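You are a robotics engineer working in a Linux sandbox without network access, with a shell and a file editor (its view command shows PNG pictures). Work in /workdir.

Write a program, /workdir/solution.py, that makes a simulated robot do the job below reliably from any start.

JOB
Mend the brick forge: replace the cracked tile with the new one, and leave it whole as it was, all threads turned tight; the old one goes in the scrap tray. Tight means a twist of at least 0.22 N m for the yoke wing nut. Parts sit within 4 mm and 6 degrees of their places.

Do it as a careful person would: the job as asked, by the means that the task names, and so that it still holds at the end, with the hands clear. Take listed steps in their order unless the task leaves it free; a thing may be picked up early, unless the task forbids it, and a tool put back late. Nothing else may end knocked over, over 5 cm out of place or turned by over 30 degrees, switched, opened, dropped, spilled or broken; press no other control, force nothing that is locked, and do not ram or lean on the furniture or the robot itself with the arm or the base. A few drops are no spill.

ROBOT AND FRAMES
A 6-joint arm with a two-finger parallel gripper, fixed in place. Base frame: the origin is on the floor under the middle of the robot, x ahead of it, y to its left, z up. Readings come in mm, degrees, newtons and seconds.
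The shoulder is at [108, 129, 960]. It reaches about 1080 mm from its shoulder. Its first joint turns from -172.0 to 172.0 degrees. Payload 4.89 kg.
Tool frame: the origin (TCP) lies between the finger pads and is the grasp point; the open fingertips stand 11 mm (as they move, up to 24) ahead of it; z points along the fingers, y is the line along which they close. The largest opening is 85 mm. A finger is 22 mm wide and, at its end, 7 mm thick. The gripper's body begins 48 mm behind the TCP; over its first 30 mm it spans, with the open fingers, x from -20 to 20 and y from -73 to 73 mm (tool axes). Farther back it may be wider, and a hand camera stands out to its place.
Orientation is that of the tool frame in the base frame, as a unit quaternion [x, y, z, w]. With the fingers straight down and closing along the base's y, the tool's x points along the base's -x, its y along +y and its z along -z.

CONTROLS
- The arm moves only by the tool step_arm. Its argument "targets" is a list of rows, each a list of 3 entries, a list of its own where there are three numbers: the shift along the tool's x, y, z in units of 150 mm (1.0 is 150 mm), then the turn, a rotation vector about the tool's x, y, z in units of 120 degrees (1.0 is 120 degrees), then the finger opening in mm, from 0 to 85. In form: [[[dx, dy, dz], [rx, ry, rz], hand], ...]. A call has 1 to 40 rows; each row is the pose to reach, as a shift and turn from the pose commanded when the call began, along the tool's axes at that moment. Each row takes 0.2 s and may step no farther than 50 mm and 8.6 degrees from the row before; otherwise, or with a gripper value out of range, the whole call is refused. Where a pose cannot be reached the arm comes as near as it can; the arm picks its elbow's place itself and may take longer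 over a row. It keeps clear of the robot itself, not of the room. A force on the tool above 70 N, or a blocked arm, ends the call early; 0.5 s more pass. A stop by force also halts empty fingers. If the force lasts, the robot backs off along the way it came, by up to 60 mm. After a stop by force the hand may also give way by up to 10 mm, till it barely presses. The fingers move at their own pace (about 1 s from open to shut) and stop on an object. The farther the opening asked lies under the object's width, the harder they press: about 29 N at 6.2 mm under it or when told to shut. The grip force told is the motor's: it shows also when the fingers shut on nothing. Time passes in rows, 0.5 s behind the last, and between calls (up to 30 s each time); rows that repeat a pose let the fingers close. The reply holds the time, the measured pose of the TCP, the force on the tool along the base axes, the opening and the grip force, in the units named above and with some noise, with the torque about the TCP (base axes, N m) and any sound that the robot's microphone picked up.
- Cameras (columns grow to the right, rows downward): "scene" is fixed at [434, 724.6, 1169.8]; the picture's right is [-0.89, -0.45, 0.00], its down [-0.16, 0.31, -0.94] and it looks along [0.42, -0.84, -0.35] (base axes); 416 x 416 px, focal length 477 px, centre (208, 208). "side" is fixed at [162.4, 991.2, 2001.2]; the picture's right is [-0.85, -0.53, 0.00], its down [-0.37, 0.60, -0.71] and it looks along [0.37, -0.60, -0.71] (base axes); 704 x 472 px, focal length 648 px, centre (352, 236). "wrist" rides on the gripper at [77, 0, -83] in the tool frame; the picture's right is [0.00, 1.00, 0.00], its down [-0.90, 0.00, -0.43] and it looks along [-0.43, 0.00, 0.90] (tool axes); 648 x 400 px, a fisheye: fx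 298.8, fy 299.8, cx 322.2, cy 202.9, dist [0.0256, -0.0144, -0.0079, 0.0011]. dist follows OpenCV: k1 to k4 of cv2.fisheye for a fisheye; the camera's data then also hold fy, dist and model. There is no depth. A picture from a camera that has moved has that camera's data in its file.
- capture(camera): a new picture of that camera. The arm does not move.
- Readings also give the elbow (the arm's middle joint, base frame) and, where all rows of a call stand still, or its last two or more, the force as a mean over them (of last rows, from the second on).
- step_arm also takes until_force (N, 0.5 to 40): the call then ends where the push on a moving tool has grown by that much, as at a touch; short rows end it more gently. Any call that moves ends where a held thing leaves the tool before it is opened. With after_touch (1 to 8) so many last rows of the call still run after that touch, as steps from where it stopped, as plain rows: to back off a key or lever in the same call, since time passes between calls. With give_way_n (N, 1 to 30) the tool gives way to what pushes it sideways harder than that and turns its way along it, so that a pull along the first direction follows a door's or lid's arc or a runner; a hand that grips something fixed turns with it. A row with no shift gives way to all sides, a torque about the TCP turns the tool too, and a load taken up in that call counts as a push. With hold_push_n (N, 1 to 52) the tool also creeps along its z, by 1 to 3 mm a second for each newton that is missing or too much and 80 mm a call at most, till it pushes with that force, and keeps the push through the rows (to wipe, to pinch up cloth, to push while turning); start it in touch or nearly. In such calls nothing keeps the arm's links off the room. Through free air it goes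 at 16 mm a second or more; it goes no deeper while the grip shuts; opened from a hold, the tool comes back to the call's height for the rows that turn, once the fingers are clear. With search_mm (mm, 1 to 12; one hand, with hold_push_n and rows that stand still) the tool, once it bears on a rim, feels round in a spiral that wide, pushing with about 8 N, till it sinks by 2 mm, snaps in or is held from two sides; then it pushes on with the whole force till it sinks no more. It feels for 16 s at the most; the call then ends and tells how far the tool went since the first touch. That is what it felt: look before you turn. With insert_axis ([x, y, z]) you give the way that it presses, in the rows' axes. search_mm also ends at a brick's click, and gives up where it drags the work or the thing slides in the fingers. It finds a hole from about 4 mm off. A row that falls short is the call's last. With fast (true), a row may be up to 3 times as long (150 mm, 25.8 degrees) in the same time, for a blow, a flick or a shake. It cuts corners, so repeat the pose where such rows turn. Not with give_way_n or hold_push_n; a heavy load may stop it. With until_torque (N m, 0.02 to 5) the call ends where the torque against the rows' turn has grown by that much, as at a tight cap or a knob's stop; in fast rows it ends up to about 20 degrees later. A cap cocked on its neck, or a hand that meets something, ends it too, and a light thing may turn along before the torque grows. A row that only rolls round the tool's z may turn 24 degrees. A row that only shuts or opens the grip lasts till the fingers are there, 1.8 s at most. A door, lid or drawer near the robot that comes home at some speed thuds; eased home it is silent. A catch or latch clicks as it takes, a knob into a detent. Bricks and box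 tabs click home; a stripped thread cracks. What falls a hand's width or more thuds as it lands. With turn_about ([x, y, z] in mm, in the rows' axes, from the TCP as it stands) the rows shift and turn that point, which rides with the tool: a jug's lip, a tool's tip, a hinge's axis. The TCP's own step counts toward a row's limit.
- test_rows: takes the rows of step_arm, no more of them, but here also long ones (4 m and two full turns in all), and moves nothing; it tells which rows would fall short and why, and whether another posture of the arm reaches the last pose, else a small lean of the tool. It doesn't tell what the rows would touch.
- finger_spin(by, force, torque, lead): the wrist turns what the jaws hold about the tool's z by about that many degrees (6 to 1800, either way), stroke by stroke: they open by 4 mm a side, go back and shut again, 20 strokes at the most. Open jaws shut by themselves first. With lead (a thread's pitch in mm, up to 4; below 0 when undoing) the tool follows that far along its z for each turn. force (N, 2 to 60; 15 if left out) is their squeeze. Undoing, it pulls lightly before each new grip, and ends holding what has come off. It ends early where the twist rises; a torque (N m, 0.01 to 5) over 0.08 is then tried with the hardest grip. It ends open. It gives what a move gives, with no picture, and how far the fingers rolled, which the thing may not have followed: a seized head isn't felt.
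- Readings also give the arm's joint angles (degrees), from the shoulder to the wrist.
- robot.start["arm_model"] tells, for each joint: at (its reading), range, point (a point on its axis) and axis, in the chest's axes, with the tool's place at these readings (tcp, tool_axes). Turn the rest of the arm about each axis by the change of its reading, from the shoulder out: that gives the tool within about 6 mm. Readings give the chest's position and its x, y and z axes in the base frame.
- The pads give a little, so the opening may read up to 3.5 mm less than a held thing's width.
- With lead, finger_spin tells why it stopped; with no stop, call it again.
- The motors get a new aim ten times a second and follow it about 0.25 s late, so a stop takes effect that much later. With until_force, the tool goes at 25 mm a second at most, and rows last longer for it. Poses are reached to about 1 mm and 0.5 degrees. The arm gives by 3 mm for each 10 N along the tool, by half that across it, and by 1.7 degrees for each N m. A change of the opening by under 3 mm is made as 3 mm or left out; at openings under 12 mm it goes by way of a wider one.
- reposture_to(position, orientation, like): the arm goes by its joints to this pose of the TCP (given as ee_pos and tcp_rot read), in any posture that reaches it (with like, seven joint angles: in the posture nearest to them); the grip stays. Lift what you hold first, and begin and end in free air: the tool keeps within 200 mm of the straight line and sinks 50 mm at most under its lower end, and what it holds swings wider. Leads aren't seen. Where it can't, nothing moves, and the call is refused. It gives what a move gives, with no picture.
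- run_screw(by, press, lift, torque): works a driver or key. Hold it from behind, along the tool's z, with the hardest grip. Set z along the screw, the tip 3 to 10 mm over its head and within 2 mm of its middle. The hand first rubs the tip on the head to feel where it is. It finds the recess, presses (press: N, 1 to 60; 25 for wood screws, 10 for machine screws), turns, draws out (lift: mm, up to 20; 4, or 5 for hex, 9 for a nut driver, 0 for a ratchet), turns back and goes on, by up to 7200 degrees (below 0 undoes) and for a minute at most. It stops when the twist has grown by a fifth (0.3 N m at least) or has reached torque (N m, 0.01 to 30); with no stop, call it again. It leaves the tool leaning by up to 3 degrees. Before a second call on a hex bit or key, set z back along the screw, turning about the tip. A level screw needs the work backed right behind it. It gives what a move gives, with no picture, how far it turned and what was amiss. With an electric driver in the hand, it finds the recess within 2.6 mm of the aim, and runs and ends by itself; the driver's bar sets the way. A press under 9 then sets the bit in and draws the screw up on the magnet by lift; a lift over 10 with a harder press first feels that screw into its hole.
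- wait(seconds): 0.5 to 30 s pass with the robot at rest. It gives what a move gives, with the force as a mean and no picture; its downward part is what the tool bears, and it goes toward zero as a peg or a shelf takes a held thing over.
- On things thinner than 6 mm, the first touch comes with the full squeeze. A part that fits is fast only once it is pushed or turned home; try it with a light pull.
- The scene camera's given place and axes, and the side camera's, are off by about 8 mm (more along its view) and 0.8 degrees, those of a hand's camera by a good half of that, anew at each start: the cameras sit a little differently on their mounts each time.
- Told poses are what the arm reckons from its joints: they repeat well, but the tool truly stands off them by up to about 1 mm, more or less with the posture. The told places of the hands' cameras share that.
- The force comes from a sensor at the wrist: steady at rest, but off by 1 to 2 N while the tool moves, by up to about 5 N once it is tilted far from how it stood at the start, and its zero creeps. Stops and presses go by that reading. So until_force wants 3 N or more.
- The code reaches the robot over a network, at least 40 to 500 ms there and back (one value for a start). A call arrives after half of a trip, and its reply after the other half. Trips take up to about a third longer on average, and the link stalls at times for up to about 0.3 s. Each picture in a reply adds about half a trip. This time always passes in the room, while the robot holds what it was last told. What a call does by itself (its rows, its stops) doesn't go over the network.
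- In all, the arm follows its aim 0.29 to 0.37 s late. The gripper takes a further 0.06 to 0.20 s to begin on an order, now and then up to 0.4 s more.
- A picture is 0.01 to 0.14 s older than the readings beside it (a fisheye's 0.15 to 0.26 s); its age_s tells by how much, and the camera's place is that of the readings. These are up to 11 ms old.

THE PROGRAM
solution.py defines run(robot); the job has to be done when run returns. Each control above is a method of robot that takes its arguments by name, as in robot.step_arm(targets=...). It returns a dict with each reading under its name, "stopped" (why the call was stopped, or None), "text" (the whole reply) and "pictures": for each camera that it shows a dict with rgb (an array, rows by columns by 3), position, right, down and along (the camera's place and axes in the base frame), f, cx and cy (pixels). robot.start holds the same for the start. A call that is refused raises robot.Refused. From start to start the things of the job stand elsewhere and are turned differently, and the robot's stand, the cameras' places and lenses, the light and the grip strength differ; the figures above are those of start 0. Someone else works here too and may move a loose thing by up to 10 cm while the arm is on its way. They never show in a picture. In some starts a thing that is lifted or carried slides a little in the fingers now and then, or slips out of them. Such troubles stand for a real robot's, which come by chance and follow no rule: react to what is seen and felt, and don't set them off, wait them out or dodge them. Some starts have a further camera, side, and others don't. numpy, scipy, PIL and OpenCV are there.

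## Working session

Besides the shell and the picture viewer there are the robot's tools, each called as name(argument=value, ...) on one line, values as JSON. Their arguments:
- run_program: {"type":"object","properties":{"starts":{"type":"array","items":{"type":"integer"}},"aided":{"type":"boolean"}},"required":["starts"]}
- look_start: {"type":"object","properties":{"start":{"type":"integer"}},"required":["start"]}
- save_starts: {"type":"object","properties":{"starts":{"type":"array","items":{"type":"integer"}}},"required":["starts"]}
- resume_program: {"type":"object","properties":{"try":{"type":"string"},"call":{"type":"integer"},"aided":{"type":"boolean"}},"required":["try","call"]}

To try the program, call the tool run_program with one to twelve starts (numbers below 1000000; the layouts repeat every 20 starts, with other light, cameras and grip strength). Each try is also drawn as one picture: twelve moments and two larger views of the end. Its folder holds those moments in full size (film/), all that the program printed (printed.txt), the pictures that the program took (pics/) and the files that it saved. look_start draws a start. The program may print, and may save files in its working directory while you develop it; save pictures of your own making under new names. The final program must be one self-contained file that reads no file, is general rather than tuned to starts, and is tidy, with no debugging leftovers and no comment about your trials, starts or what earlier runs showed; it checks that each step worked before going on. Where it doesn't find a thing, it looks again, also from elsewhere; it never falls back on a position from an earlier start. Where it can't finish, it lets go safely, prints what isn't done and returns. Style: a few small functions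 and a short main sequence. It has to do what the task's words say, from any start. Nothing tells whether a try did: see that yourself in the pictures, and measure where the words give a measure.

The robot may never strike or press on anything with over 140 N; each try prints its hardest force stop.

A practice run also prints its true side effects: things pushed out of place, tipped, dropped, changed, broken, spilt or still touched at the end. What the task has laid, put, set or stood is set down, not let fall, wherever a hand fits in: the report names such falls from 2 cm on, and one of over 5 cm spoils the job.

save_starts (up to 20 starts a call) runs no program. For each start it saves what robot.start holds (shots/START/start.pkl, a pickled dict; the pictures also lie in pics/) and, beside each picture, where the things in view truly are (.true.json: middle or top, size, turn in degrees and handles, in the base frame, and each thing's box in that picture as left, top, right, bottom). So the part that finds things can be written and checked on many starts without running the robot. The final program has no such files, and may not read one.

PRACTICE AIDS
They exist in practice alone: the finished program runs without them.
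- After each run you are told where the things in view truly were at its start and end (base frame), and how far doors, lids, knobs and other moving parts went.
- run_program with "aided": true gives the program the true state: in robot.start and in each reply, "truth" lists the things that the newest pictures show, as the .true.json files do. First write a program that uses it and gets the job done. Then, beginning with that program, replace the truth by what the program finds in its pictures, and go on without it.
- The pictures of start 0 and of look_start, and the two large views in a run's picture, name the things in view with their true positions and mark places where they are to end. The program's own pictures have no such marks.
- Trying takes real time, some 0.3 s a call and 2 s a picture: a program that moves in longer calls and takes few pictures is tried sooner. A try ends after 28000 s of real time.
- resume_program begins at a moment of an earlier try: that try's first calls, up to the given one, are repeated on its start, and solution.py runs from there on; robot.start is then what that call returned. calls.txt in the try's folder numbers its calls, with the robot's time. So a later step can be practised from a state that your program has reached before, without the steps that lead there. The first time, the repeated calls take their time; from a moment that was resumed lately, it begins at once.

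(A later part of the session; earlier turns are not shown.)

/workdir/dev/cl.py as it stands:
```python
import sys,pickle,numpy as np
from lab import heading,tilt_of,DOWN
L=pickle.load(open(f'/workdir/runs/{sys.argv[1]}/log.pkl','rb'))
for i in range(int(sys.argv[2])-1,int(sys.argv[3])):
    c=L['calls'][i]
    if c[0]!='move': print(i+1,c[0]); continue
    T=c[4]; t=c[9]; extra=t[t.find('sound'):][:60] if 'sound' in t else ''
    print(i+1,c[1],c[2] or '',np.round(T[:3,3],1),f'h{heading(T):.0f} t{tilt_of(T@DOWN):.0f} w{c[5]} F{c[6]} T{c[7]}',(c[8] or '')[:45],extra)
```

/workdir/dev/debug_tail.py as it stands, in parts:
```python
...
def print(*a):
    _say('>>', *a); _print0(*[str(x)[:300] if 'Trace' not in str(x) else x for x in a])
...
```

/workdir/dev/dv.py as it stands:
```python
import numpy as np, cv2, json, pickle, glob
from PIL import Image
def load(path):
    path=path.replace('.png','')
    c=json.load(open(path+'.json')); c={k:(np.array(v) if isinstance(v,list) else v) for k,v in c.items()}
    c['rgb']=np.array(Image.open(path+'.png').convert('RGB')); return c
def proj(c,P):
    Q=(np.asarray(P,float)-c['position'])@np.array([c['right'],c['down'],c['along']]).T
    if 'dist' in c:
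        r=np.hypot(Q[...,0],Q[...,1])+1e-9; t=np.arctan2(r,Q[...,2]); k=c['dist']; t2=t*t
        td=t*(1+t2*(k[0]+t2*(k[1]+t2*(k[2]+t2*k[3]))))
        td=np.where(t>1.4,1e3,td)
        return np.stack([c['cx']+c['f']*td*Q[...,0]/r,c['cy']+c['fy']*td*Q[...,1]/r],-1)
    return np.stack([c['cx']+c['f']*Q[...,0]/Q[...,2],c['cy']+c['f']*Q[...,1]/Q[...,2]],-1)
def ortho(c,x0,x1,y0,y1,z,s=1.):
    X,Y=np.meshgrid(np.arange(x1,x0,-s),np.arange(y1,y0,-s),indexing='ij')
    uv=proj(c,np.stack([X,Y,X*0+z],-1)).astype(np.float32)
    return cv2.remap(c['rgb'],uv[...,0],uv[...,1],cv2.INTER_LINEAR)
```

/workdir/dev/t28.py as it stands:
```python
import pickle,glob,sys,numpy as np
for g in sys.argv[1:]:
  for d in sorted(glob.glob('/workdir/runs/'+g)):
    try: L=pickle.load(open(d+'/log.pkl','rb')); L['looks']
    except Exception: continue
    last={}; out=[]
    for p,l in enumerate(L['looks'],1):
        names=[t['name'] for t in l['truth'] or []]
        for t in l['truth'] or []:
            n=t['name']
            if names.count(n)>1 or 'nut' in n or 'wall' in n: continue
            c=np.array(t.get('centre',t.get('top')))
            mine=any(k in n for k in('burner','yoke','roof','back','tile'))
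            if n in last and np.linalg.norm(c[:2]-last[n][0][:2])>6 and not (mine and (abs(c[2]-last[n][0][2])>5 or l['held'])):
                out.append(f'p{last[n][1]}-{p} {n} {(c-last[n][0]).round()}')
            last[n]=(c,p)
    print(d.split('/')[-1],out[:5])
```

```bash
cd /workdir && cat build.sh dev/debug_tail.py; cat dev/tr.sh; ls runs | tail -14; ls runs/017_start30; python3 dev/t28.py 'runs/017_*' 2>&1 | tail -30
```

```text
#!/bin/bash
# build.sh [clean]: join the sources into solution.py
cd /workdir; cat src/p[0-9]*.py > solution.py
[ "$1" = clean ] || cat dev/debug_tail.py >> solution.py
python3 -m py_compile solution.py && python3 -m pyflakes solution.py 2>/dev/null; wc -l solution.py


# ======== development only ========
import pickle as _pk, time as _time, traceback as _tb
_L = {'looks': [], 'calls': [], 'fits': []}
_S = {}
np.set_printoptions(precision=1, suppress=True, linewidth=200)
def _state(shop):
    return {'poses': {p.name: (p.pose, p.seated, p.spot, p.seat) for p in shop.parts}, 'held': shop.held and shop.held.name, 'hold': shop.hold,
            'mount': shop.arm.camera.mount, 'tint': shop.arm.camera.tint, 'aim': shop.arm.aim, 'opening': shop.arm.opening}
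def _say(*a):
    with open('trace.txt', 'a') as f: _print0(f"[{_S['shop'].arm.reply['time']:.0f}s c{len(_L['calls'])} p{len(_L['looks'])}]", *a, file=f)
_print0 = print
def print(*a):
    _say('>>', *a); _print0(*[str(x)[:300] if 'Trace' not in str(x) else x for x in a])
_look0, _send0, _init0 = Arm.look, Arm.send, Shop.__init__
def _init(self, robot):
    _init0(self, robot); _S['shop'] = self
def _look(self):
    v = _look0(self)
    _L['calls'].append(('look',))
    _L['looks'].append(dict(tool=v.tool, width=self.width, truth=self.reply.get('truth'), call=len(_L['calls']), **_state(_S['shop'])))
    return v
def _send(self, rows, **stops):
    done = _send0(self, rows, **stops); r = self.reply
    _L['calls'].append(('move', len(rows), stops, rows[-1], self.tool, self.width, r['contact_force'], r['ft_torque'], r['stopped'], r['text'], r['time']))
    if (not done and not stops) or 'thud' in r['text'] or 'crack' in r['text'].replace('cracked tile', ''): _say('!!', r['stopped'], '|', r['text'][:260].replace('\n', ' '))
    return done
Arm.look, Arm.send, Shop.__init__ = _look, _send, _init
_fit0, _hover0 = fit, hover
def fit(*a, **k):
    r = _fit0(*a, **k); _S.setdefault('scores', []).append(round(r[1], 2)); return r
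def hover(*a):
    _S['scores'] = []; return _hover0(*a)
_refine0 = refine
def refine(view, part, guess, screens, *a, **k):
    T, s = _refine0(view, part, guess, screens, *a, **k)
    _L['fits'].append((len(_L['looks']), part.name, guess, T, s))
    return T, s
def _wrap(name, show):
    f = globals()[name]
    def g(*a, **k):
        n = len(_L['fits']); shop = a[0]; before = _state(shop)
        r = f(*a, **k)
        text = show(shop, a[1:], r, _L['fits'][n:], before)
        if text: _say(text)
        return r
    g.__name__ = name; globals()[name] = g
def _d(A, B): return untwist(inv(A) @ B)[[0, 1, 2, 5]]
def _fits(fits): return ' '.join(f"{n.split()[-1]}:{s:.2f}" for _, n, _, _, s in fits)
def _show_sight(shop, a, r, fits, b):
    p = a[0]
    return f"see {p.name} {'' if r else 'NO '}{_fits(fits)} moved{_d(b['poses'][p.name][0], p.pose)}" + (f" seat{_d(shop.seat(p), p.pose)} frame{_d(b['poses']['frame'][0], shop.frame.pose)}" if p.seated else '')
_wrap('sight', _show_sight)
_wrap('hover', lambda shop, a, r, fits, b: f"hover {shop.held.name} {np.array(_S['scores']) * 100} hold{untwist(shop.hold @ shop.held.grip)}")
_wrap('follow_frame', lambda shop, a, r, fits, b: shop.held and f"  {_fits(fits)}{_d(b['poses']['frame'][0], shop.frame.pose)}")
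_wrap('lower', lambda shop, a, r, fits, b: f"  lower {r:.1f} off{_d(a[0], shop.arm.tool @ shop.hold)} F{np.array(shop.arm.reply['contact_force'])}")
_wrap('survey', lambda shop, a, r, fits, b: f"survey forge {shop.frame.pose[:3, 3]} {yaw_of(shop.frame.pose):.1f} mount {shop.arm.camera.mount[:3, 3]} tile {shop.new_tile.pose[:2, 3]} tray {shop.tray.pose[:2, 3]}")
_wrap('unscrew', lambda shop, a, r, fits, b: f"unscrewed, w {shop.arm.width}")
_wrap('tighten', lambda shop, a, r, fits, b: f"tight {shop.arm.reply['ft_torque']} rise {rise(shop, a[0]):.2f}")
_wrap('lifts', lambda shop, a, r, fits, b: f"  lifts {r}")
_attempt0 = attempt
def attempt(shop, step, part):
    if _S.get('skip', 0) > 0:
        _S['skip'] -= 1; _L.setdefault('steps', []).append(None); return
    _L.setdefault('steps', []).append((len(_L['calls']), part.name, step.__name__, _state(shop)))
    _attempt0(shop, step, part)
    if _S.get('stop') == len(_L['steps']) - 1: raise Trouble('test stop')
_run0 = run
def run(robot):
    try:
        _run0(robot)
    except Exception:
        print(_tb.format_exc()[-1500:])
    finally:
        b = _S['shop'].bench
        _L['bench'] = b and b.__dict__
        _pk.dump(_L, open('log.pkl', 'wb'))
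#!/bin/bash
# tr.sh RUN from count : trace lines without the long score lists
sed -E 's/ (frame|wall|nut|brick|roof|yoke|tile|burner|tray):0?([0-9.]+)/ \2/g; s/ +/ /g; s/-0\. /0 /g' /workdir/runs/$1/trace.txt | tail -n +$2 | head -$3 | cut -c1-${4:-150}
016_start8
016_start9
017_start15
017_start19
017_start21
017_start23
017_start25
017_start30
017_start32
017_start33
017_start34
017_start36
017_start37
017_start40
calls.txt
film
film.png
log.pkl
pics
printed.txt
solution.py
trace.txt
```

```bash
cd /workdir && grep -n "tight" runs/017_*/trace.txt | cut -c1-200 | head -70
```

```text
runs/017_start15/trace.txt:93:[1190s c526 p62] tight [0.0, 0.01, 0.21] rise 0.28
runs/017_start15/trace.txt:95:[1234s c546 p63] tight [0.09, 0.07, 0.19] rise 0.26
runs/017_start15/trace.txt:97:[1262s c563 p64] tight [-0.04, 0.02, 0.4] rise 0.27
runs/017_start15/trace.txt:99:[1288s c579 p65] tight [0.07, 0.07, 0.4] rise 0.11
runs/017_start15/trace.txt:101:[1310s c591 p66] tight [0.25, 0.01, 0.35] rise 0.18
runs/017_start19/trace.txt:91:[1356s c530 p60] tight [-0.11, -0.01, 0.29] rise 0.20
runs/017_start19/trace.txt:93:[1401s c549 p61] tight [0.03, -0.03, 0.18] rise 0.44
runs/017_start19/trace.txt:95:[1431s c562 p62] tight [0.29, -0.02, 0.58] rise 0.28
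runs/017_start19/trace.txt:97:[1479s c585 p63] tight [0.04, -0.09, 0.48] rise 0.21
runs/017_start19/trace.txt:99:[1504s c597 p64] tight [-0.07, -0.08, 0.39] rise 0.18
runs/017_start21/trace.txt:85:[1289s c502 p58] tight [0.12, -0.09, 0.21] rise 0.32
runs/017_start21/trace.txt:87:[1342s c523 p59] tight [0.11, -0.05, 0.2] rise 0.26
runs/017_start21/trace.txt:89:[1377s c541 p60] tight [0.28, -0.12, 0.45] rise 0.31
runs/017_start21/trace.txt:91:[1409s c558 p61] tight [-0.04, 0.08, 0.42] rise 0.11
runs/017_start21/trace.txt:93:[1434s c570 p62] tight [0.06, -0.07, 0.34] rise 0.22
runs/017_start23/trace.txt:85:[1216s c508 p58] tight [0.1, -0.04, 0.21] rise 0.23
runs/017_start23/trace.txt:87:[1272s c532 p59] tight [0.13, 0.1, 0.2] rise 0.29
runs/017_start23/trace.txt:89:[1315s c554 p60] tight [0.16, 0.09, 0.46] rise 0.20
runs/017_start23/trace.txt:91:[1345s c572 p61] tight [0.08, -0.04, 0.41] rise 0.14
runs/017_start23/trace.txt:93:[1368s c584 p62] tight [-0.01, -0.06, 0.32] rise 0.12
runs/017_start25/trace.txt:88:[1238s c507 p61] tight [-0.1, 0.02, 0.19] rise 0.32
runs/017_start25/trace.txt:90:[1298s c534 p62] tight [-0.14, -0.04, 0.19] rise 0.21
runs/017_start25/trace.txt:92:[1340s c555 p63] tight [-0.22, -0.1, 0.41] rise 0.29
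runs/017_start25/trace.txt:94:[1371s c572 p64] tight [-0.11, 0.03, 0.39] rise 0.06
runs/017_start25/trace.txt:96:[1396s c584 p65] tight [0.04, 0.04, 0.33] rise 0.20
runs/017_start32/trace.txt:85:[1175s c504 p58] tight [0.17, -0.05, 0.24] rise 0.31
runs/017_start32/trace.txt:87:[1237s c536 p59] tight [0.05, -0.01, 0.23] rise 0.23
runs/017_start32/trace.txt:89:[1274s c554 p60] tight [0.15, 0.18, 0.46] rise 0.29
runs/017_start32/trace.txt:91:[1301s c570 p61] tight [0.1, 0.14, 0.42] rise 0.10
runs/017_start32/trace.txt:93:[1325s c583 p62] tight [0.2, 0.02, 0.45] rise 0.22
runs/017_start33/trace.txt:85:[1172s c500 p58] tight [-0.04, -0.01, 0.23] rise 0.30
runs/017_start33/trace.txt:87:[1224s c524 p59] tight [-0.07, 0.02, 0.18] rise 0.23
runs/017_start33/trace.txt:89:[1254s c541 p60] tight [-0.12, -0.08, 0.39] rise 0.31
runs/017_start33/trace.txt:91:[1277s c554 p61] tight [-0.09, -0.06, 0.39] rise 0.14
runs/017_start33/trace.txt:93:[1300s c566 p62] tight [-0.01, 0.0, 0.39] rise 0.24
runs/017_start34/trace.txt:88:[1178s c513 p59] tight [-0.09, -0.13, 0.23] rise 0.28
runs/017_start34/trace.txt:90:[1228s c537 p60] tight [-0.18, -0.28, 0.2] rise 0.26
runs/017_start34/trace.txt:92:[1264s c556 p61] tight [0.0, -0.13, 0.43] rise 0.26
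runs/017_start34/trace.txt:94:[1290s c572 p62] tight [-0.2, -0.25, 0.39] rise 0.15
runs/017_start34/trace.txt:96:[1311s c584 p63] tight [-0.14, -0.1, 0.41] rise 0.19
runs/017_start36/trace.txt:88:[1203s c513 p60] tight [0.04, -0.02, 0.23] rise 0.32
runs/017_start36/trace.txt:90:[1252s c536 p61] tight [-0.07, 0.03, 0.18] rise 0.26
runs/017_start36/trace.txt:92:[1281s c553 p62] tight [-0.16, -0.02, 0.43] rise 0.36
runs/017_start36/trace.txt:94:[1309s c569 p63] tight [-0.11, 0.02, 0.42] rise 0.14
runs/017_start36/trace.txt:96:[1332s c581 p64] tight [-0.08, 0.05, 0.42] rise 0.29
runs/017_start37/trace.txt:85:[1170s c501 p58] tight [0.03, -0.04, 0.23] rise 0.29
runs/017_start37/trace.txt:87:[1229s c531 p59] tight [0.09, 0.04, 0.21] rise 0.26
runs/017_start37/trace.txt:89:[1270s c552 p60] tight [-0.01, 0.01, 0.44] rise 0.26
runs/017_start37/trace.txt:91:[1298s c569 p61] tight [-0.02, 0.11, 0.4] rise 0.10
runs/017_start37/trace.txt:93:[1324s c583 p62] tight [-0.14, 0.03, 0.47] rise 0.17
runs/017_start40/trace.txt:85:[1240s c506 p58] tight [0.08, 0.09, 0.2] rise 0.32
runs/017_start40/trace.txt:87:[1302s c534 p59] tight [0.0, 0.06, 0.2] rise 0.24
runs/017_start40/trace.txt:89:[1344s c555 p60] tight [-0.11, 0.04, 0.42] rise 0.31
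runs/017_start40/trace.txt:91:[1374s c571 p61] tight [0.02, 0.02, 0.45] rise 0.10
runs/017_start40/trace.txt:93:[1398s c583 p62] tight [0.03, 0.1, 0.38] rise 0.24
```

```bash
cd /workdir && cat dev/t28.py; cat dev/lab.py; cat dev/show.py; ./dev/tr.sh 017_start30 1 80 170
```

```text
import pickle,glob,sys,numpy as np
for g in sys.argv[1:]:
  for d in sorted(glob.glob('/workdir/runs/'+g)):
    try: L=pickle.load(open(d+'/log.pkl','rb')); L['looks']
    except Exception: continue
    last={}; out=[]
    for p,l in enumerate(L['looks'],1):
        names=[t['name'] for t in l['truth'] or []]
        for t in l['truth'] or []:
            n=t['name']
            if names.count(n)>1 or 'nut' in n or 'wall' in n: continue
            c=np.array(t.get('centre',t.get('top')))
            mine=any(k in n for k in('burner','yoke','roof','back','tile'))
            if n in last and np.linalg.norm(c[:2]-last[n][0][:2])>6 and not (mine and (abs(c[2]-last[n][0][2])>5 or l['held'])):
                out.append(f'p{last[n][1]}-{p} {n} {(c-last[n][0]).round()}')
            last[n]=(c,p)
    print(d.split('/')[-1],out[:5])
import sys, json, glob, pickle, os, time
import numpy as np, cv2
from PIL import Image
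for f in sorted(glob.glob('/workdir/src/p[0-9]*.py')): exec(compile(open(f).read(), f, 'exec'))
from dv import load
np.set_printoptions(precision=2,suppress=True,linewidth=220)
def toT(p,q):
    T=np.eye(4); T[:3,:3]=Rotation.from_quat(q).as_matrix(); T[:3,3]=p; return T
def survey_views(s):
    d=pickle.load(open(f'/workdir/shots/{s}/start.pkl','rb'))
    cam=Camera(d['pictures']['wrist'],toT(d['ee_pos'],d['tcp_rot']))
    log=pickle.load(open(f'/workdir/runs/011_start{s}/log.pkl','rb'))
    fs=sorted(glob.glob(f'/workdir/runs/011_start{s}/pics/*wrist.png'))[1:]
    views=[View(cam,load(f),toT(l[0],l[1]),l[2]) for l,f in zip(log,fs)]
    cam.balance(views[0])
    return cam,views,{t['name']:t for t in log[0][3]}
def draw(v,items,scale=3,crop=None,gain=1.,hand=False):
    im=np.clip(np.asarray(v.shot['rgb'],float)*gain,0,255).astype(np.uint8)
    im=cv2.resize(im,None,fx=scale,fy=scale,interpolation=cv2.INTER_CUBIC); allp=[]
    for i,(s,T) in enumerate(items):
        p,t,sil=v.outline(s,T,[o for j,o in enumerate(items) if j!=i])
        if not len(p): continue
        px=v.project(apply(T,p)); allp.append(px)
        for q,b in zip(px,sil):
            cv2.circle(im,tuple(np.round((q+.5)*scale-.5).astype(int)),1 if scale>1.6 else 0,(255,0,255) if b else (0,255,255),-1)
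    if hand:
        for s in v.hand.solids:
            h=Shape([s],spacing=2); px=v.project(apply(v.tool,h.points))
            for q in px: cv2.circle(im,tuple(np.round((q+.5)*scale-.5).astype(int)),0,(255,255,0),-1)
    if crop is True and allp:
        a=np.vstack(allp); crop=(*(a.min(0)-15).clip(0),*(a.max(0)+15))
    if crop is not None and crop is not True:
        x0,y0,x1,y1=[int(c*scale) for c in crop]; im=im[y0:y1,x0:x1]
    return im
def tile(ims,nc,path='/tmp/a.png'):
    h=max(i.shape[0] for i in ims); w=max(i.shape[1] for i in ims); W=np.zeros((h*((len(ims)+nc-1)//nc),w*nc,3),np.uint8)
    for k,i in enumerate(ims): W[h*(k//nc):h*(k//nc)+i.shape[0],w*(k%nc):w*(k%nc)+i.shape[1]]=i
    Image.fromarray(W).save(path)
STARTS=[0,1,2,3,4,5,7,10,12,13,14,19]
class Run:
    def __init__(self,name):
        self.dir=glob.glob(f'/workdir/runs/{name}')[0]; self.L=pickle.load(open(self.dir+'/log.pkl','rb'))
        self.s=int(self.dir.split('start')[-1]); self.fs=sorted(glob.glob(self.dir+'/pics/*wrist.png'))
        self.fs=self.fs[len(self.fs)-len(self.L['looks']):]
    def at(self,p,after=False):
        """shop and view at picture p (1-based); after: state at the next look"""
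        l=self.L['looks'][p-1]; st=self.L['looks'][min(p,len(self.fs)-1)] if after else l
        class R: pass
        r=R(); shot=load(self.fs[p-1]); r.start=dict(pictures={'wrist':shot},ee_pos=l['tool'][:3,3],tcp_rot=Rotation.from_matrix(l['tool'][:3,:3]).as_quat(),gripper_width=l['width'])
        shop=Shop(r); last=self.L['looks'][-1]; shop.arm.camera.mount=last['mount']; shop.arm.camera.tint=last['tint']
        for q in shop.parts:
            q.pose,q.seated,q.spot,q.seat=st['poses'][q.name]
            if q.name==l['held']: shop.held=q
        shop.hold=st['hold']
        if self.L['bench']: shop.bench=Bench.__new__(Bench); shop.bench.__dict__.update(self.L['bench'])
        shop.P={q.name:q for q in shop.parts}
        return shop,View(shop.arm.camera,shot,l['tool'],l['width'])
# show.py RUN pics... [-s scale] [-n cols] [-c x0,y0,x1,y1] [-r raw]
from lab import *
import argparse
a=argparse.ArgumentParser(); a.add_argument('run'); a.add_argument('pics',nargs='+'); a.add_argument('-s',type=float,default=1.5); a.add_argument('-n',type=int,default=2); a.add_argument('-c',default='100,0,548,400'); a.add_argument('-r',action='store_true'); a.add_argument('-g',type=float,default=1.2); a.add_argument('-b',action='store_true'); a=a.parse_args()
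ims=[]; runs={}
for p in a.pics:
    name,p=(p.split(':') if ':' in p else (a.run,p)); r=runs.setdefault(name,None) or Run(name); runs[name]=r
    shop,v=r.at(int(p),not a.b)
    ims.append(draw(v,[] if a.r else shop.screens(),a.s,tuple(map(int,a.c.split(','))),a.g))
tile(ims,a.n)
[34s c12 p6] survey forge [869. -65.9 739.5] -4.5 mount [ 76.3 1.6 -88.8] tile [760.4 141.5] tray [ 810.7 -284.9]
[54s c14 p7] see burner .94 .85 moved[-0.8 -0.3 0 0.1] seat[-1.2 -0.1 0 0. ] frame[ 0.4 -0.2 0. 0.1]
[72s c21 p8] hover burner [61. 70. 62. 62. 59. 53. 26. 25. 49. 60. 44. 54. 59. 34. 45. 39. 41.] hold[0 -0.2 -1.2 -0.2 -0.4 0. ]
[85s c26 p8] lower 1.5 off[ 0.3 -0.6 1.5 0.1] F[-0.5 -0.1 -2.2]
[92s c30 p9] see burner .88 moved[ 0. -0.3 0 0. ]
[98s c32 p10] see right wing nut .95 .95 moved[ 1.3 -0.2 0. 0. ] seat[ 0.5 -0.1 0. 0.1] frame[-0.8 0. 0. 0 ]
[247s c86 p10] lifts True
[247s c86 p10] unscrewed, w 16.7
[254s c89 p11] hover right wing nut [73. 46. 52. 75. 73. 75. 54. 46. 38. 39. 48. 47. 46. 32. 35. 29. 26. 56. 56. 43. 41. 38. 25. 25. 78. 77. 71. 73. 73. 49. 79. 47. 42.] 
[264s c92 p11] lower 0.7 off[0.2 0.6 0.7 0. ] F[ 0.6 -0.1 1.5]
[271s c96 p12] see right wing nut .82 .81 .46 .82 moved[-0.2 0.1 0 -1.3]
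[279s c98 p13] see left wing nut .93 .91 moved[ 0.2 0.1 0. -0.1] seat[0.5 0.3 0. 0.3] frame[-0.2 0.2 0. -0.3]
[426s c152 p13] lifts True
[426s c152 p13] unscrewed, w 16.7
[433s c155 p14] hover left wing nut [67. 59. 53. 65. 67. 68. 69. 35. 37. 38. 43. 59. 59. 34. 34. 22. 26. 41. 53. 39. 41. 42. 16. 18. 67. 71. 55. 64. 69. 45. 72. 39. 44.] 
[443s c158 p14] lower 0.5 off[ 0.5 0.3 0.5 -0.1] F[ 0.7 -0.3 0.6]
[449s c162 p15] see left wing nut .90 moved[-0.3 0.2 0 -0.3]
[454s c164 p16] see yoke .94 .88 moved[-0.4 0.3 0. 0.4] seat[0.1 0.2 0. 0.1] frame[ 0.4 -0.1 0. 0.3]
[475s c171 p17] hover yoke [92.] hold[-0.4 -0.4 0. 0. 0 -0.1]
[485s c174 p17] lower 0.6 off[0 -0.2 0.6 -0.1] F[ 0.4 -0.4 -1.8]
[491s c178 p18] see yoke .93 moved[ 0.4 -0.1 0 0 ]
[496s c180 p19] see roof .94 .91 moved[-0.5 0. 0.2 0 ] seat[-0.1 -0.2 0.2 -0.1] frame[-0.3 0.3 0. 0.1]
[512s c187 p20] hover roof [93.] hold[ 0.1 -0.1 0 -0.1 -0.1 0. ]
[522s c190 p20] lower 0.7 off[ 0.9 -0.4 0.7 -0.2] F[ 0.4 -0.2 -2.1]
[528s c194 p21] see roof .93 moved[ 0.1 -0.3 0.2 0 ]
[535s c196 p22] see back brick .86 .97 moved[ 0.7 -0.1 0.2 0.4] seat[ 0.9 -0.5 0.2 0.3] frame[ 0.2 -0.5 0. 0.1]
[557s c203 p23] hover back brick [95.] hold[-0.8 0. 0.5 0.2 0 -0.5]
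[566s c206 p23] lower 0.3 off[ 0.8 -0.1 0.3 0.4] F[1.1 0.2 0.7]
[572s c210 p24] see back brick .92 moved[-0.2 -0.4 0 -0.2]
[577s c212 p25] see right wall .95 .99 moved[-0.1 0.6 0.2 0. ] seat[-0.1 0.7 0.2 0. ] frame[ 0. -0.1 0. 0. ]
[595s c219 p26] hover right wall [100.] hold[-2.1 -0.2 1. -0.2 0.7 -0.2]
[604s c222 p26] lower 0.2 off[-0.7 -0.1 0. -0.2] F[ 1.2 0.3 -2.1]
[610s c226 p27] see right wall 1.00 moved[-0.2 -0.2 0.1 -0.1]
[614s c228 p28] see left wall .96 .99 moved[ 0.2 -0.5 0.2 -0.2] seat[0 -0.9 0.2 0 ] frame[ 0.1 0.4 0. -0.1]
[631s c235 p29] hover left wall [94.] hold[-0.8 0 1.8 -0.1 0.1 -0.2]
[640s c238 p29] lower -0.8 off[ 0.8 -0.4 -0.7 -0.1] F[ 1. 0.2 -2.3]
[647s c242 p30] see left wall 1.00 moved[-0.8 0 0. -0.1]
[651s c244 p31] see cracked tile .92 1.00 moved[-0.3 -0.2 0.1 0. ] seat[-0.4 -0.1 0.1 0. ] frame[ 0.1 -0.1 0. 0 ]
[668s c251 p32] hover cracked tile [100.] hold[-0.7 -0.3 0.7 0.1 0.3 0.1]
[678s c254 p32] lower -0.2 off[ 0.5 -0.1 -0.2 -0.1] F[ 1.2 0. -1.8]
[684s c258 p33] see cracked tile 1.00 moved[-0.7 0.6 0.1 0.1]
[690s c260 p34] see new tile 1.00 moved[ 0.6 0 -0.1 0.1]
[698s c264 p34] >> Trying again: the fingers met something on their way to the new tile.
[702s c267 p35] see new tile .10 1.00 1.00 1.00 1.00 1.00 1.00 moved[-12.5 28.1 0. 2. ]
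[706s c269 p36] see new tile 1.00 moved[ 0.1 -0.1 0.1 0.1]
[714s c273 p36] >> Trying again: the fingers met something on their way to the new tile.
[718s c276 p37] see new tile 1.00 moved[0 0 -0.1 0 ]
[725s c280 p37] >> Trying again: the fingers met something on their way to the new tile.
[729s c283 p38] see new tile 1.00 moved[-0.1 -0.2 0. 0 ]
[737s c287 p38] >> Trying again: the fingers met something on their way to the new tile.
[741s c290 p39] see new tile 1.00 moved[ 0.2 0.2 0 0.1]
[748s c294 p39] >> Trying again: the fingers met something on their way to the new tile.
[748s c294 p39] >> Stopped: could not install the new tile. Not done: install the new tile, install the left wall, install the right wall, install the back brick, install
```

View /workdir/runs/017_start30/film.png

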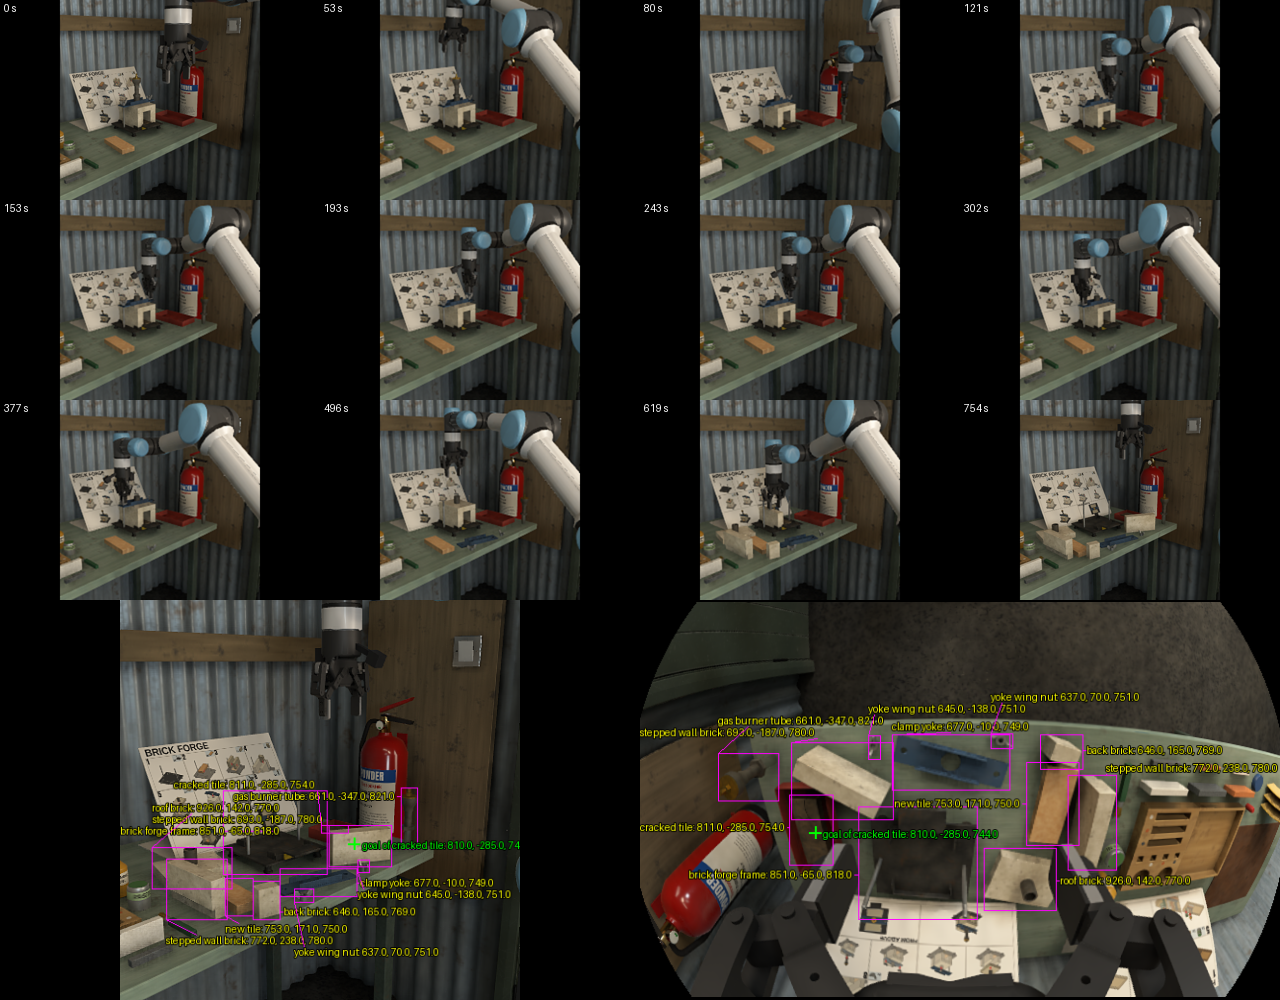

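```bash
cd /workdir && for r in 017_start36 017_start15 017_start19 017_start34; do echo == $r; grep -n -B2 -A4 "Trying" runs/$r/trace.txt | sed -E 's/\[[0-9. ]{30,}\]//' | cut -c1-190; done; python3 dev/cl.py 017_start30 260 274
```

```text
== 017_start36
41-[629s c256 p33] see cracked tile tile:1.00 moved[ 0.   0.   0.1 -0.1]
42-[634s c258 p34] see new tile tile:1.00 moved[ 0.1 -1.2 -0.  -0.2]
43:[642s c262 p34] >> Trying again: the fingers met something on their way to the new tile.
44-[646s c265 p35] see new tile tile:0.16 tile:1.00 tile:1.00 tile:1.00 tile:1.00 tile:1.00 tile:1.00 moved[26.8 14.7  0.  -0.3]
45-[650s c267 p36] see new tile tile:1.00 moved[-0.1 -0.1  0.1 -0. ]
46-[665s c274 p37] hover new tile [96.] hold[-0.1  0.2 -0.2  0.   0.1 -0.1]
47-[665s c274 p37]   frame:0.84[ 0.1 -0.   0.  -0.1]
== 017_start15
22-[443s c178 p19] see roof frame:0.90 roof:0.95 moved[-0.6 -0.2  0.2  0.1] seat[-0.2  0.1  0.2 -0.1] frame[-0.4 -0.3  0.   0.2]
23-[454s c184 p19] !! stopped in row 4: the held thing left the tool; the commanded pose is now the measured one | time: 453.9 ee_pos: [763.6, 95.4, 980.1] tcp_rot: [0.044, 0.999, -0.001, 0.
24:[455s c185 p19] >> Trying again: the roof is not in the fingers.
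25-[459s c188 p20] see roof roof:0.95 moved[-0.1  0.2  0.1 -0.1] seat[-0.3  0.4  0.3 -0.1] frame[-0.  0.  0.  0.]
26-[474s c195 p21] hover roof [92.] hold[-0.  -0.  -0.  -0.   0.2 -0. ]
27-[483s c198 p21]   lower 0.3 off[ 0.4  0.6  0.3 -0.1] F[ 0.5 -0.1 -3.1]
28-[488s c202 p22] see roof roof:0.95 moved[0.1 0.1 0.1 0. ]
--
69-[772s c346 p49] see roof frame:0.95 roof:0.96 moved[ 0.2 -0.   0.2  0. ] seat[0.7 0.  0.2 0.3] frame[-0.4 -0.3  0.  -0.1]
70-[777s c348 p50] see yoke yoke:0.98 moved[ 0.  -0.2 -0.1 -0. ]
71:[784s c352 p50] >> Trying again: the fingers met something on their way to the yoke.
72-[788s c355 p51] see yoke yoke:0.04 yoke:0.96 yoke:0.95 yoke:0.95 yoke:0.95 yoke:0.95 yoke:0.96 moved[-16.4  63.1  -0.    0.5]
73-[792s c357 p52] see yoke yoke:0.93 moved[-0.   0.1 -0.  -0.1]
74:[798s c361 p52] >> Trying again: the fingers met something on their way to the yoke.
75-[802s c364 p53] see yoke yoke:0.94 moved[ 0. -0.  0.  0.]
76-[816s c371 p54] hover yoke  hold[ 0.2  0.1  0.3  0.1 -0.  -0. ]
77-[816s c371 p54]   frame:1.00[ 0.2  0.5  0.  -0.1]
78-[823s c374 p54]   lower 0.1 off[-1.  -0.1  0.1  0.1] F[-0.9 -0.4 -2.4]
== 017_start19
2-[56s c14 p7] see burner frame:0.87 burner:0.85 moved[ 0.1  0.4 -0.1  0.1] seat[-1.5  0.9 -0.1  0. ] frame[ 1.6 -0.5  0.   0.1]
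3-[74s c20 p7] !! stopped in row 17: the held thing left the tool; the commanded pose is now the measured one | time: 74.4 ee_pos: [743.3, 260.0, 960.8] tcp_rot: [-0.001, 1.0, -0.002, -0.001
4:[76s c21 p7] >> Trying again: the burner is not in the fingers.
5-[80s c24 p8] see burner burner:0.70 burner:0.70 burner:0.70 burner:0.70 moved[-2.6  4.1 -0.1 -0. ]
6-[96s c31 p9] hover burner  hold[ 0.   0.4  0.9  0.2 -0.  -0. ]
7-[106s c34 p9]   lower -0.3 off[-0.   0.7 -0.3  0.1] F[-0.3 -0.2 -2.4]
8-[113s c38 p10] see burner burner:0.70 burner:0.70 burner:0.70 moved[-0.5  0.4 -0.1 -0. ]
--
45-[708s c268 p35] see new tile tile:1.00 moved[-0.1  0.4 -0.  -0. ]
46-[721s c274 p35] !! stopped in row 5: the held thing left the tool; the commanded pose is now the measured one | time: 721.0 ee_pos: [838.9, 197.8, 925.9] tcp_rot: [0.569, 0.823, -0.002, 0
47:[723s c275 p35] >> Trying again: the new tile is not in the fingers.
48-[727s c278 p36] see new tile tile:0.32 tile:1.00 tile:1.00 tile:0.81 tile:1.00 tile:1.00 tile:0.80 moved[ 0.2 17.6  0.   0.6]
49-[747s c285 p37] hover new tile [96.] hold[-0.6  0.4  0.2 -0.1  0.1  0. ]
50-[747s c285 p37]   frame:0.82[ 0.3  0.2  0.  -0. ]
51-[754s c288 p37]   lower 0.0 off[ 0.3 -0.1  0.   0.2] F[-0.2  0.2 -2.6]
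== 017_start34
67-[775s c340 p49] see yoke yoke:0.85 moved[-0.   0.5 -0.   0. ]
68-[786s c346 p49] !! stopped in row 4: the held thing left the tool; the commanded pose is now the measured one | time: 785.9 ee_pos: [661.2, 214.6, 918.0] tcp_rot: [-0.133, 0.991, -0.001, 
69:[787s c347 p49] >> Trying again: the yoke is not in the fingers.
70-[791s c350 p50] see yoke yoke:0.89 moved[ 0.2 -0.9 -0.   0.9]
71-[806s c357 p51] hover yoke  hold[-0.8 -0.   0.2  0.1  0.3 -0. ]
72-[806s c357 p51]   frame:0.97[-0.5 -0.2  0.  -0.2]
73-[813s c360 p51]   lower -0.1 off[-0.4  0.  -0.1 -0.2] F[-0.6  0.6 -3.2]
260 look
261 1  [783.6 137.6 870.1] h-8 t0 w68.4 F[1.0, 0.6, 1.3] T[-0.08, 0.15, 0.0]  
262 8  [759.7 141.1 800.6] h-8 t0 w68.4 F[1.3, 0.1, 0.6] T[-0.01, 0.2, -0.01]  
263 9 {'until_force': 8} [760.1 142.  776.2] h-8 t0 w68.4 F[1.1, -0.5, 2.4] T[0.06, 0.23, 0.01] stopped in row 9: the force on the tool chang 
264 1  [760.  142.  805.2] h-8 t0 w68.4 F[1.1, 0.0, 0.4] T[0.0, 0.18, -0.01]  
265 3  [760.1 142.1 835.5] h-8 t0 w68.4 F[1.2, 0.1, 0.0] T[0.01, 0.18, 0.0]  
266 8  [786.1 138.  868.6] h-9 t0 w68.4 F[1.0, 0.0, 0.3] T[-0.01, 0.14, -0.02]  
267 look
268 7  [777.7 168.3 868.8] h-7 t0 w68.4 F[0.9, -0.2, 0.9] T[0.03, 0.14, 0.0]  
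269 look
270 1  [777.7 168.3 868.8] h-7 t0 w68.4 F[1.0, -0.1, 1.0] T[0.02, 0.16, 0.0]  
271 8  [753.  170.8 800.5] h-7 t0 w68.4 F[0.9, -0.1, 1.0] T[0.02, 0.14, 0.01]  
272 9 {'until_force': 8} [753.2 170.7 797. ] h-7 t0 w68.4 F[1.1, -0.9, 1.3] T[0.1, 0.16, -0.01] stopped in row 3: the force on the tool chang 
273 1  [752.8 170.8 826.9] h-7 t0 w68.4 F[0.5, 0.0, 0.6] T[0.01, 0.1, -0.02]  
274 3  [752.3 171.  857.2] h-7 t0 w68.4 F[1.2, 0.3, 1.1] T[-0.02, 0.18, -0.03]  
```

```bash
cd /workdir && grep -h "Trying\|Stopped" runs/01[2-7]*/trace.txt | sed 's/.*>>//' | cut -c1-100 | sort | uniq -c | sort -rn; for d in runs/01[4-7]*; do awk -v d=$d '/ see /{ if (match($0,/moved\[[^]]*\]/)) { s=substr($0,RSTART+6,RLENGTH-7); n=split(s,a," "); if (sqrt(a[1]^2+a[2]^2)>8) print d, substr($0,1,50), s } }' $d/trace.txt; done
```

```text
     10  Trying again: the right wing nut does not go in.
      6  Trying again: the fingers met something on their way to the new tile.
      6  Trying again: the back brick does not sit in its place.
      5  Trying again: the fingers met something on their way to the back brick.
      2  Trying again: the new tile is not in the fingers.
      2  Trying again: the fingers met something on their way to the yoke.
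      2  Stopped: the roof could not be set down. Not done: remove the roof, remove the back brick, remove t
      2  Stopped: the right wing nut could not be moved. Not done: install the right wing nut, install the b
      2  Stopped: the right wall was not found. Not done: install the right wall, install the back brick, in
      1  Trying again: the yoke is not in the fingers.
      1  Trying again: the roof is not in the fingers.
      1  Trying again: the right wing nut is not in the fingers.
      1  Trying again: the right wall does not sit in its place.
      1  Trying again: the new tile does not go in.
      1  Trying again: the burner is not in the fingers.
      1  Stopped: there is no room for the parts on the bench. Not done: remove the roof, remove the back br
      1  Stopped: the right wing nut could not be set down. Not done: remove the right wing nut, remove the 
      1  Stopped: the cracked tile was not found. Not done: scrap the cracked tile, install the new tile, in
      1  Stopped: the back brick could not be set down. Not done: remove the back brick, remove the right wa
      1  Stopped: the back brick could not be moved. Not done: park the back brick, park the right wall, par
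      1  Stopped: could not install the new tile. Not done: install the new tile, install the left wall, ins
runs/014_start3 [800s c381 p66] see right wall wall:0.59 wall:0.34  -9.4 -12.7 -26.2  -2.6
runs/014_start4 [756s c337 p48] see right wall wall:0.61 wall:0.80  -7.  -15.5 -26.1  -2.2
runs/014_start7 [239s c93 p11] see right wing nut nut:0.00 nut:0.7  37.7  26.4  -0.  -47.1
runs/014_start7 [637s c261 p49] see back brick brick:0.32 brick:0. -1.1 14.8  0.  10.1
runs/014_start7 [642s c263 p50] see back brick brick:0.30 brick:0.  -5.5 -62.4 -46.   82.8
runs/014_start7 [669s c277 p52] see back brick brick:0.57 brick:0. -1.4 20.5  0.  -0.4
runs/016_start19 [571s c211 p30] see right wing nut nut:0.00 nut:0.   -0.8 -110.7   -0.   -58. 
runs/016_start19 [642s c241 p42] see new tile tile:0.73 tile:0.73 m 10.5  9.4 -0.  11. 
runs/016_start19 [698s c263 p53] see right wing nut nut:0.00 nut:0. -94.3  61.7   0.   59.2
runs/016_start19 [844s c323 p79] see right wing nut nut:0.00 nut:0.  92.6 -70.1   0.   65.7
runs/016_start19 [912s c353 p89] see new tile tile:0.87 moved[ -1.7  -1.7  -8.9   0.  -11.2
runs/016_start19 [952s c365 p95] see right wing nut nut:0.27 nut:0. 87.2  9.5  0.  86.1
runs/017_start15 [788s c355 p51] see yoke yoke:0.04 yoke:0.96 yoke: -16.4  63.1  -0.    0.5
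runs/017_start19 [727s c278 p36] see new tile tile:0.32 tile:1.00 t  0.2 17.6  0.   0.6
runs/017_start30 [702s c267 p35] see new tile tile:0.10 tile:1.00 t -12.5  28.1   0.    2. 
runs/017_start36 [646s c265 p35] see new tile tile:0.16 tile:1.00 t 26.8 14.7  0.  -0.3
```

```bash
cd /workdir && python3 dev/cl.py 017_start15 348 370; cd dev && python3 show.py 017_start15 50 52 53 017_start30:36 -n 2 -s 1.4
```

```text
348 look
349 1  [600.5 -98.9 866.9] h-90 t0 w62.4 F[-0.4, -0.3, 0.8] T[0.05, -0.06, 0.01]  
350 8  [600.7 -73.5 800. ] h-90 t0 w62.4 F[0.2, 0.3, 0.7] T[-0.03, 0.03, 0.02]  
351 9 {'until_force': 8} [601.4 -73.6 775.3] h-90 t1 w62.7 F[-1.6, 0.6, 3.0] T[-0.05, -0.13, 0.01] stopped in row 9: the force on the tool chang 
352 1  [601.7 -73.7 804.9] h-90 t1 w62.4 F[0.3, -0.2, -0.5] T[0.04, 0.04, -0.03]  
353 3  [601.4 -73.6 834.7] h-90 t1 w62.4 F[0.2, -0.1, 0.6] T[0.02, 0.03, -0.02]  
354 7  [600.  -98.7 866.9] h-90 t0 w62.4 F[-0.1, 0.1, 0.7] T[-0.02, 0.0, 0.01]  
355 look
356 8  [ 617.3 -162.1  867.1] h-90 t0 w62.4 F[0.3, 0.3, 0.6] T[-0.04, 0.06, 0.0]  
357 look
358 1  [ 617.3 -162.1  867.1] h-90 t0 w62.4 F[0.3, 0.1, 0.5] T[-0.02, 0.05, 0.0]  
359 8  [ 616.4 -136.7  800.7] h-90 t0 w62.4 F[-0.7, 0.4, 1.0] T[-0.06, -0.11, 0.0]  
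360 9 {'until_force': 8} [ 616.  -136.9  777.2] h-90 t0 w62.4 F[0.1, -0.2, -0.3] T[0.04, 0.04, 0.0] stopped in row 8: the force on the tool chang 
361 1  [ 616.  -136.9  808. ] h-90 t0 w62.4 F[0.6, 0.0, 0.7] T[-0.01, 0.09, -0.01]  
362 3  [ 616.  -136.9  837.5] h-90 t0 w62.4 F[0.4, 0.0, 0.2] T[-0.01, 0.05, -0.02]  
363 7  [ 616.5 -162.4  868.4] h-90 t0 w62.4 F[0.0, -0.1, 0.1] T[0.02, 0.01, 0.01]  
364 look
365 1  [ 616.5 -162.3  868.3] h-90 t0 w62.4 F[-0.1, 0.0, 0.1] T[0.0, 0.01, 0.01]  
366 8  [ 616.5 -137.3  801.6] h-90 t0 w62.4 F[0.0, -0.3, 1.0] T[0.03, 0.01, 0.01]  
367 9 {'until_force': 8} [ 616.5 -137.5  765.7] h-90 t0 w62.4 F[-0.2, -0.4, 1.0] T[0.06, -0.03, 0.03]  
368 2  [ 616.9 -137.1  765.6] h-90 t0 w46.1 F[0.7, 0.0, 0.9] T[0.11, 0.05, 0.05]  
369 3 {'until_force': 18} [ 616.5 -136.8  773.2] h-90 t0 w46.1 F[-0.1, 0.2, -3.0] T[-0.03, -0.01, 0.0]  
370 17  [760.   84.6 952.8] h-90 t0 w46.1 F[0.0, 0.3, -3.3] T[-0.03, 0.01, 0.01]  
```

View /tmp/a.png

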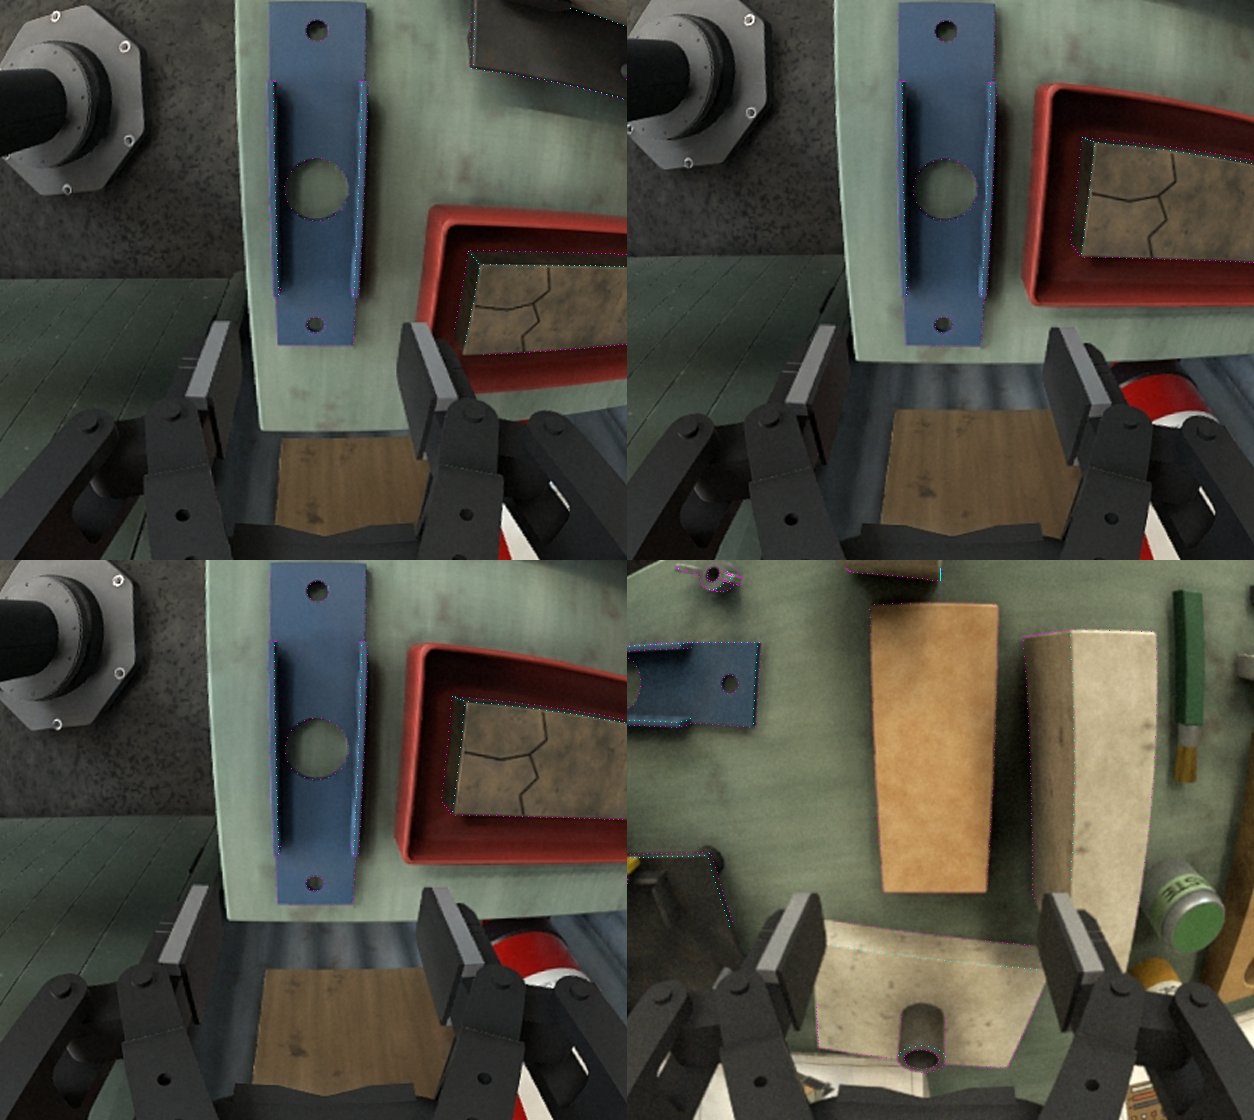

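```bash
cd /workdir/dev && python3 cl.py 017_start19 15 24; python3 show.py 017_start19 7 8 9 10 017_start32:7 017_start32:8 -n 3 -s 2.2 -c 230,60,420,330 -r -g 1.5; python3 - <<'E'
import pickle,glob
for d in sorted(glob.glob('/workdir/runs/017_*')):
    L=pickle.load(open(d+'/log.pkl','rb')); out=[]
    for p,l in enumerate(L['looks'],1):
        for t in l['truth'] or []:
            if 'burner' in t['name']:
                v=t.get('turn'); 
                if not out or out[-1][1]!=v: out.append((p,v))
    print(d[-10:],out)
print([t for t in L['looks'][6]['truth'] if 'burner' in t['name']])
E
```

```text
15 1  [ 900.3  -39.4 1126.2] h29 t7 w70.3 F[0.1, 0.0, 0.1] T[0.0, 0.02, 0.0]  
16 9  [ 879.6  -51.8 1020.8] h29 t0 w70.3 F[-0.2, 0.0, 0.4] T[0.0, -0.02, 0.01]  
17 9 {'until_force': 8} [879.5 -51.8 985.2] h29 t0 w70.3 F[-0.3, 0.1, 0.5] T[-0.02, -0.06, 0.01]  
18 2  [879.3 -51.6 985.4] h29 t0 w41.4 F[-0.4, 0.6, 2.8] T[-0.07, -0.05, 0.01]  
19 13 {'until_force': 18} [ 879.5  -51.5 1044.9] h29 t0 w41.4 F[-0.1, 0.0, -3.6] T[0.0, -0.02, 0.0]  
20 17  [743.3 260.  960.8] h0 t0 w8.9 F[0.0, 0.0, 0.2] T[0.0, -0.01, 0.02] stopped in row 17: the held thing left the to 
21 3  [743.3 259.9 960.8] h0 t0 w0.0 F[-0.2, 0.0, 0.2] T[-0.01, -0.04, 0.01]  
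22 3  [743.2 260.4 991.3] h0 t0 w0.0 F[0.0, 0.1, -0.7] T[-0.01, -0.02, -0.01]  
23 7  [ 767.6  260.4 1012.7] h0 t0 w0.0 F[-0.6, 0.1, -0.3] T[-0.02, -0.11, 0.0]  
24 look
17_start15 [(1, None)]
17_start19 [(1, None)]
17_start21 [(1, None)]
17_start23 [(1, None)]
17_start25 [(1, None)]
17_start30 [(1, None)]
17_start32 [(1, None)]
17_start33 [(1, None)]
17_start34 [(1, None)]
17_start36 [(1, None)]
17_start37 [(1, None)]
17_start40 [(1, None)]
[{'name': 'gas burner tube', 'centre': [823.0, 46.0, 935.0], 'size': [42.0, 42.0, 162.0], 'yaw': -67.0, 'tilt': 0, 'foot_top_z': [854.0, 1016.0]}]
```

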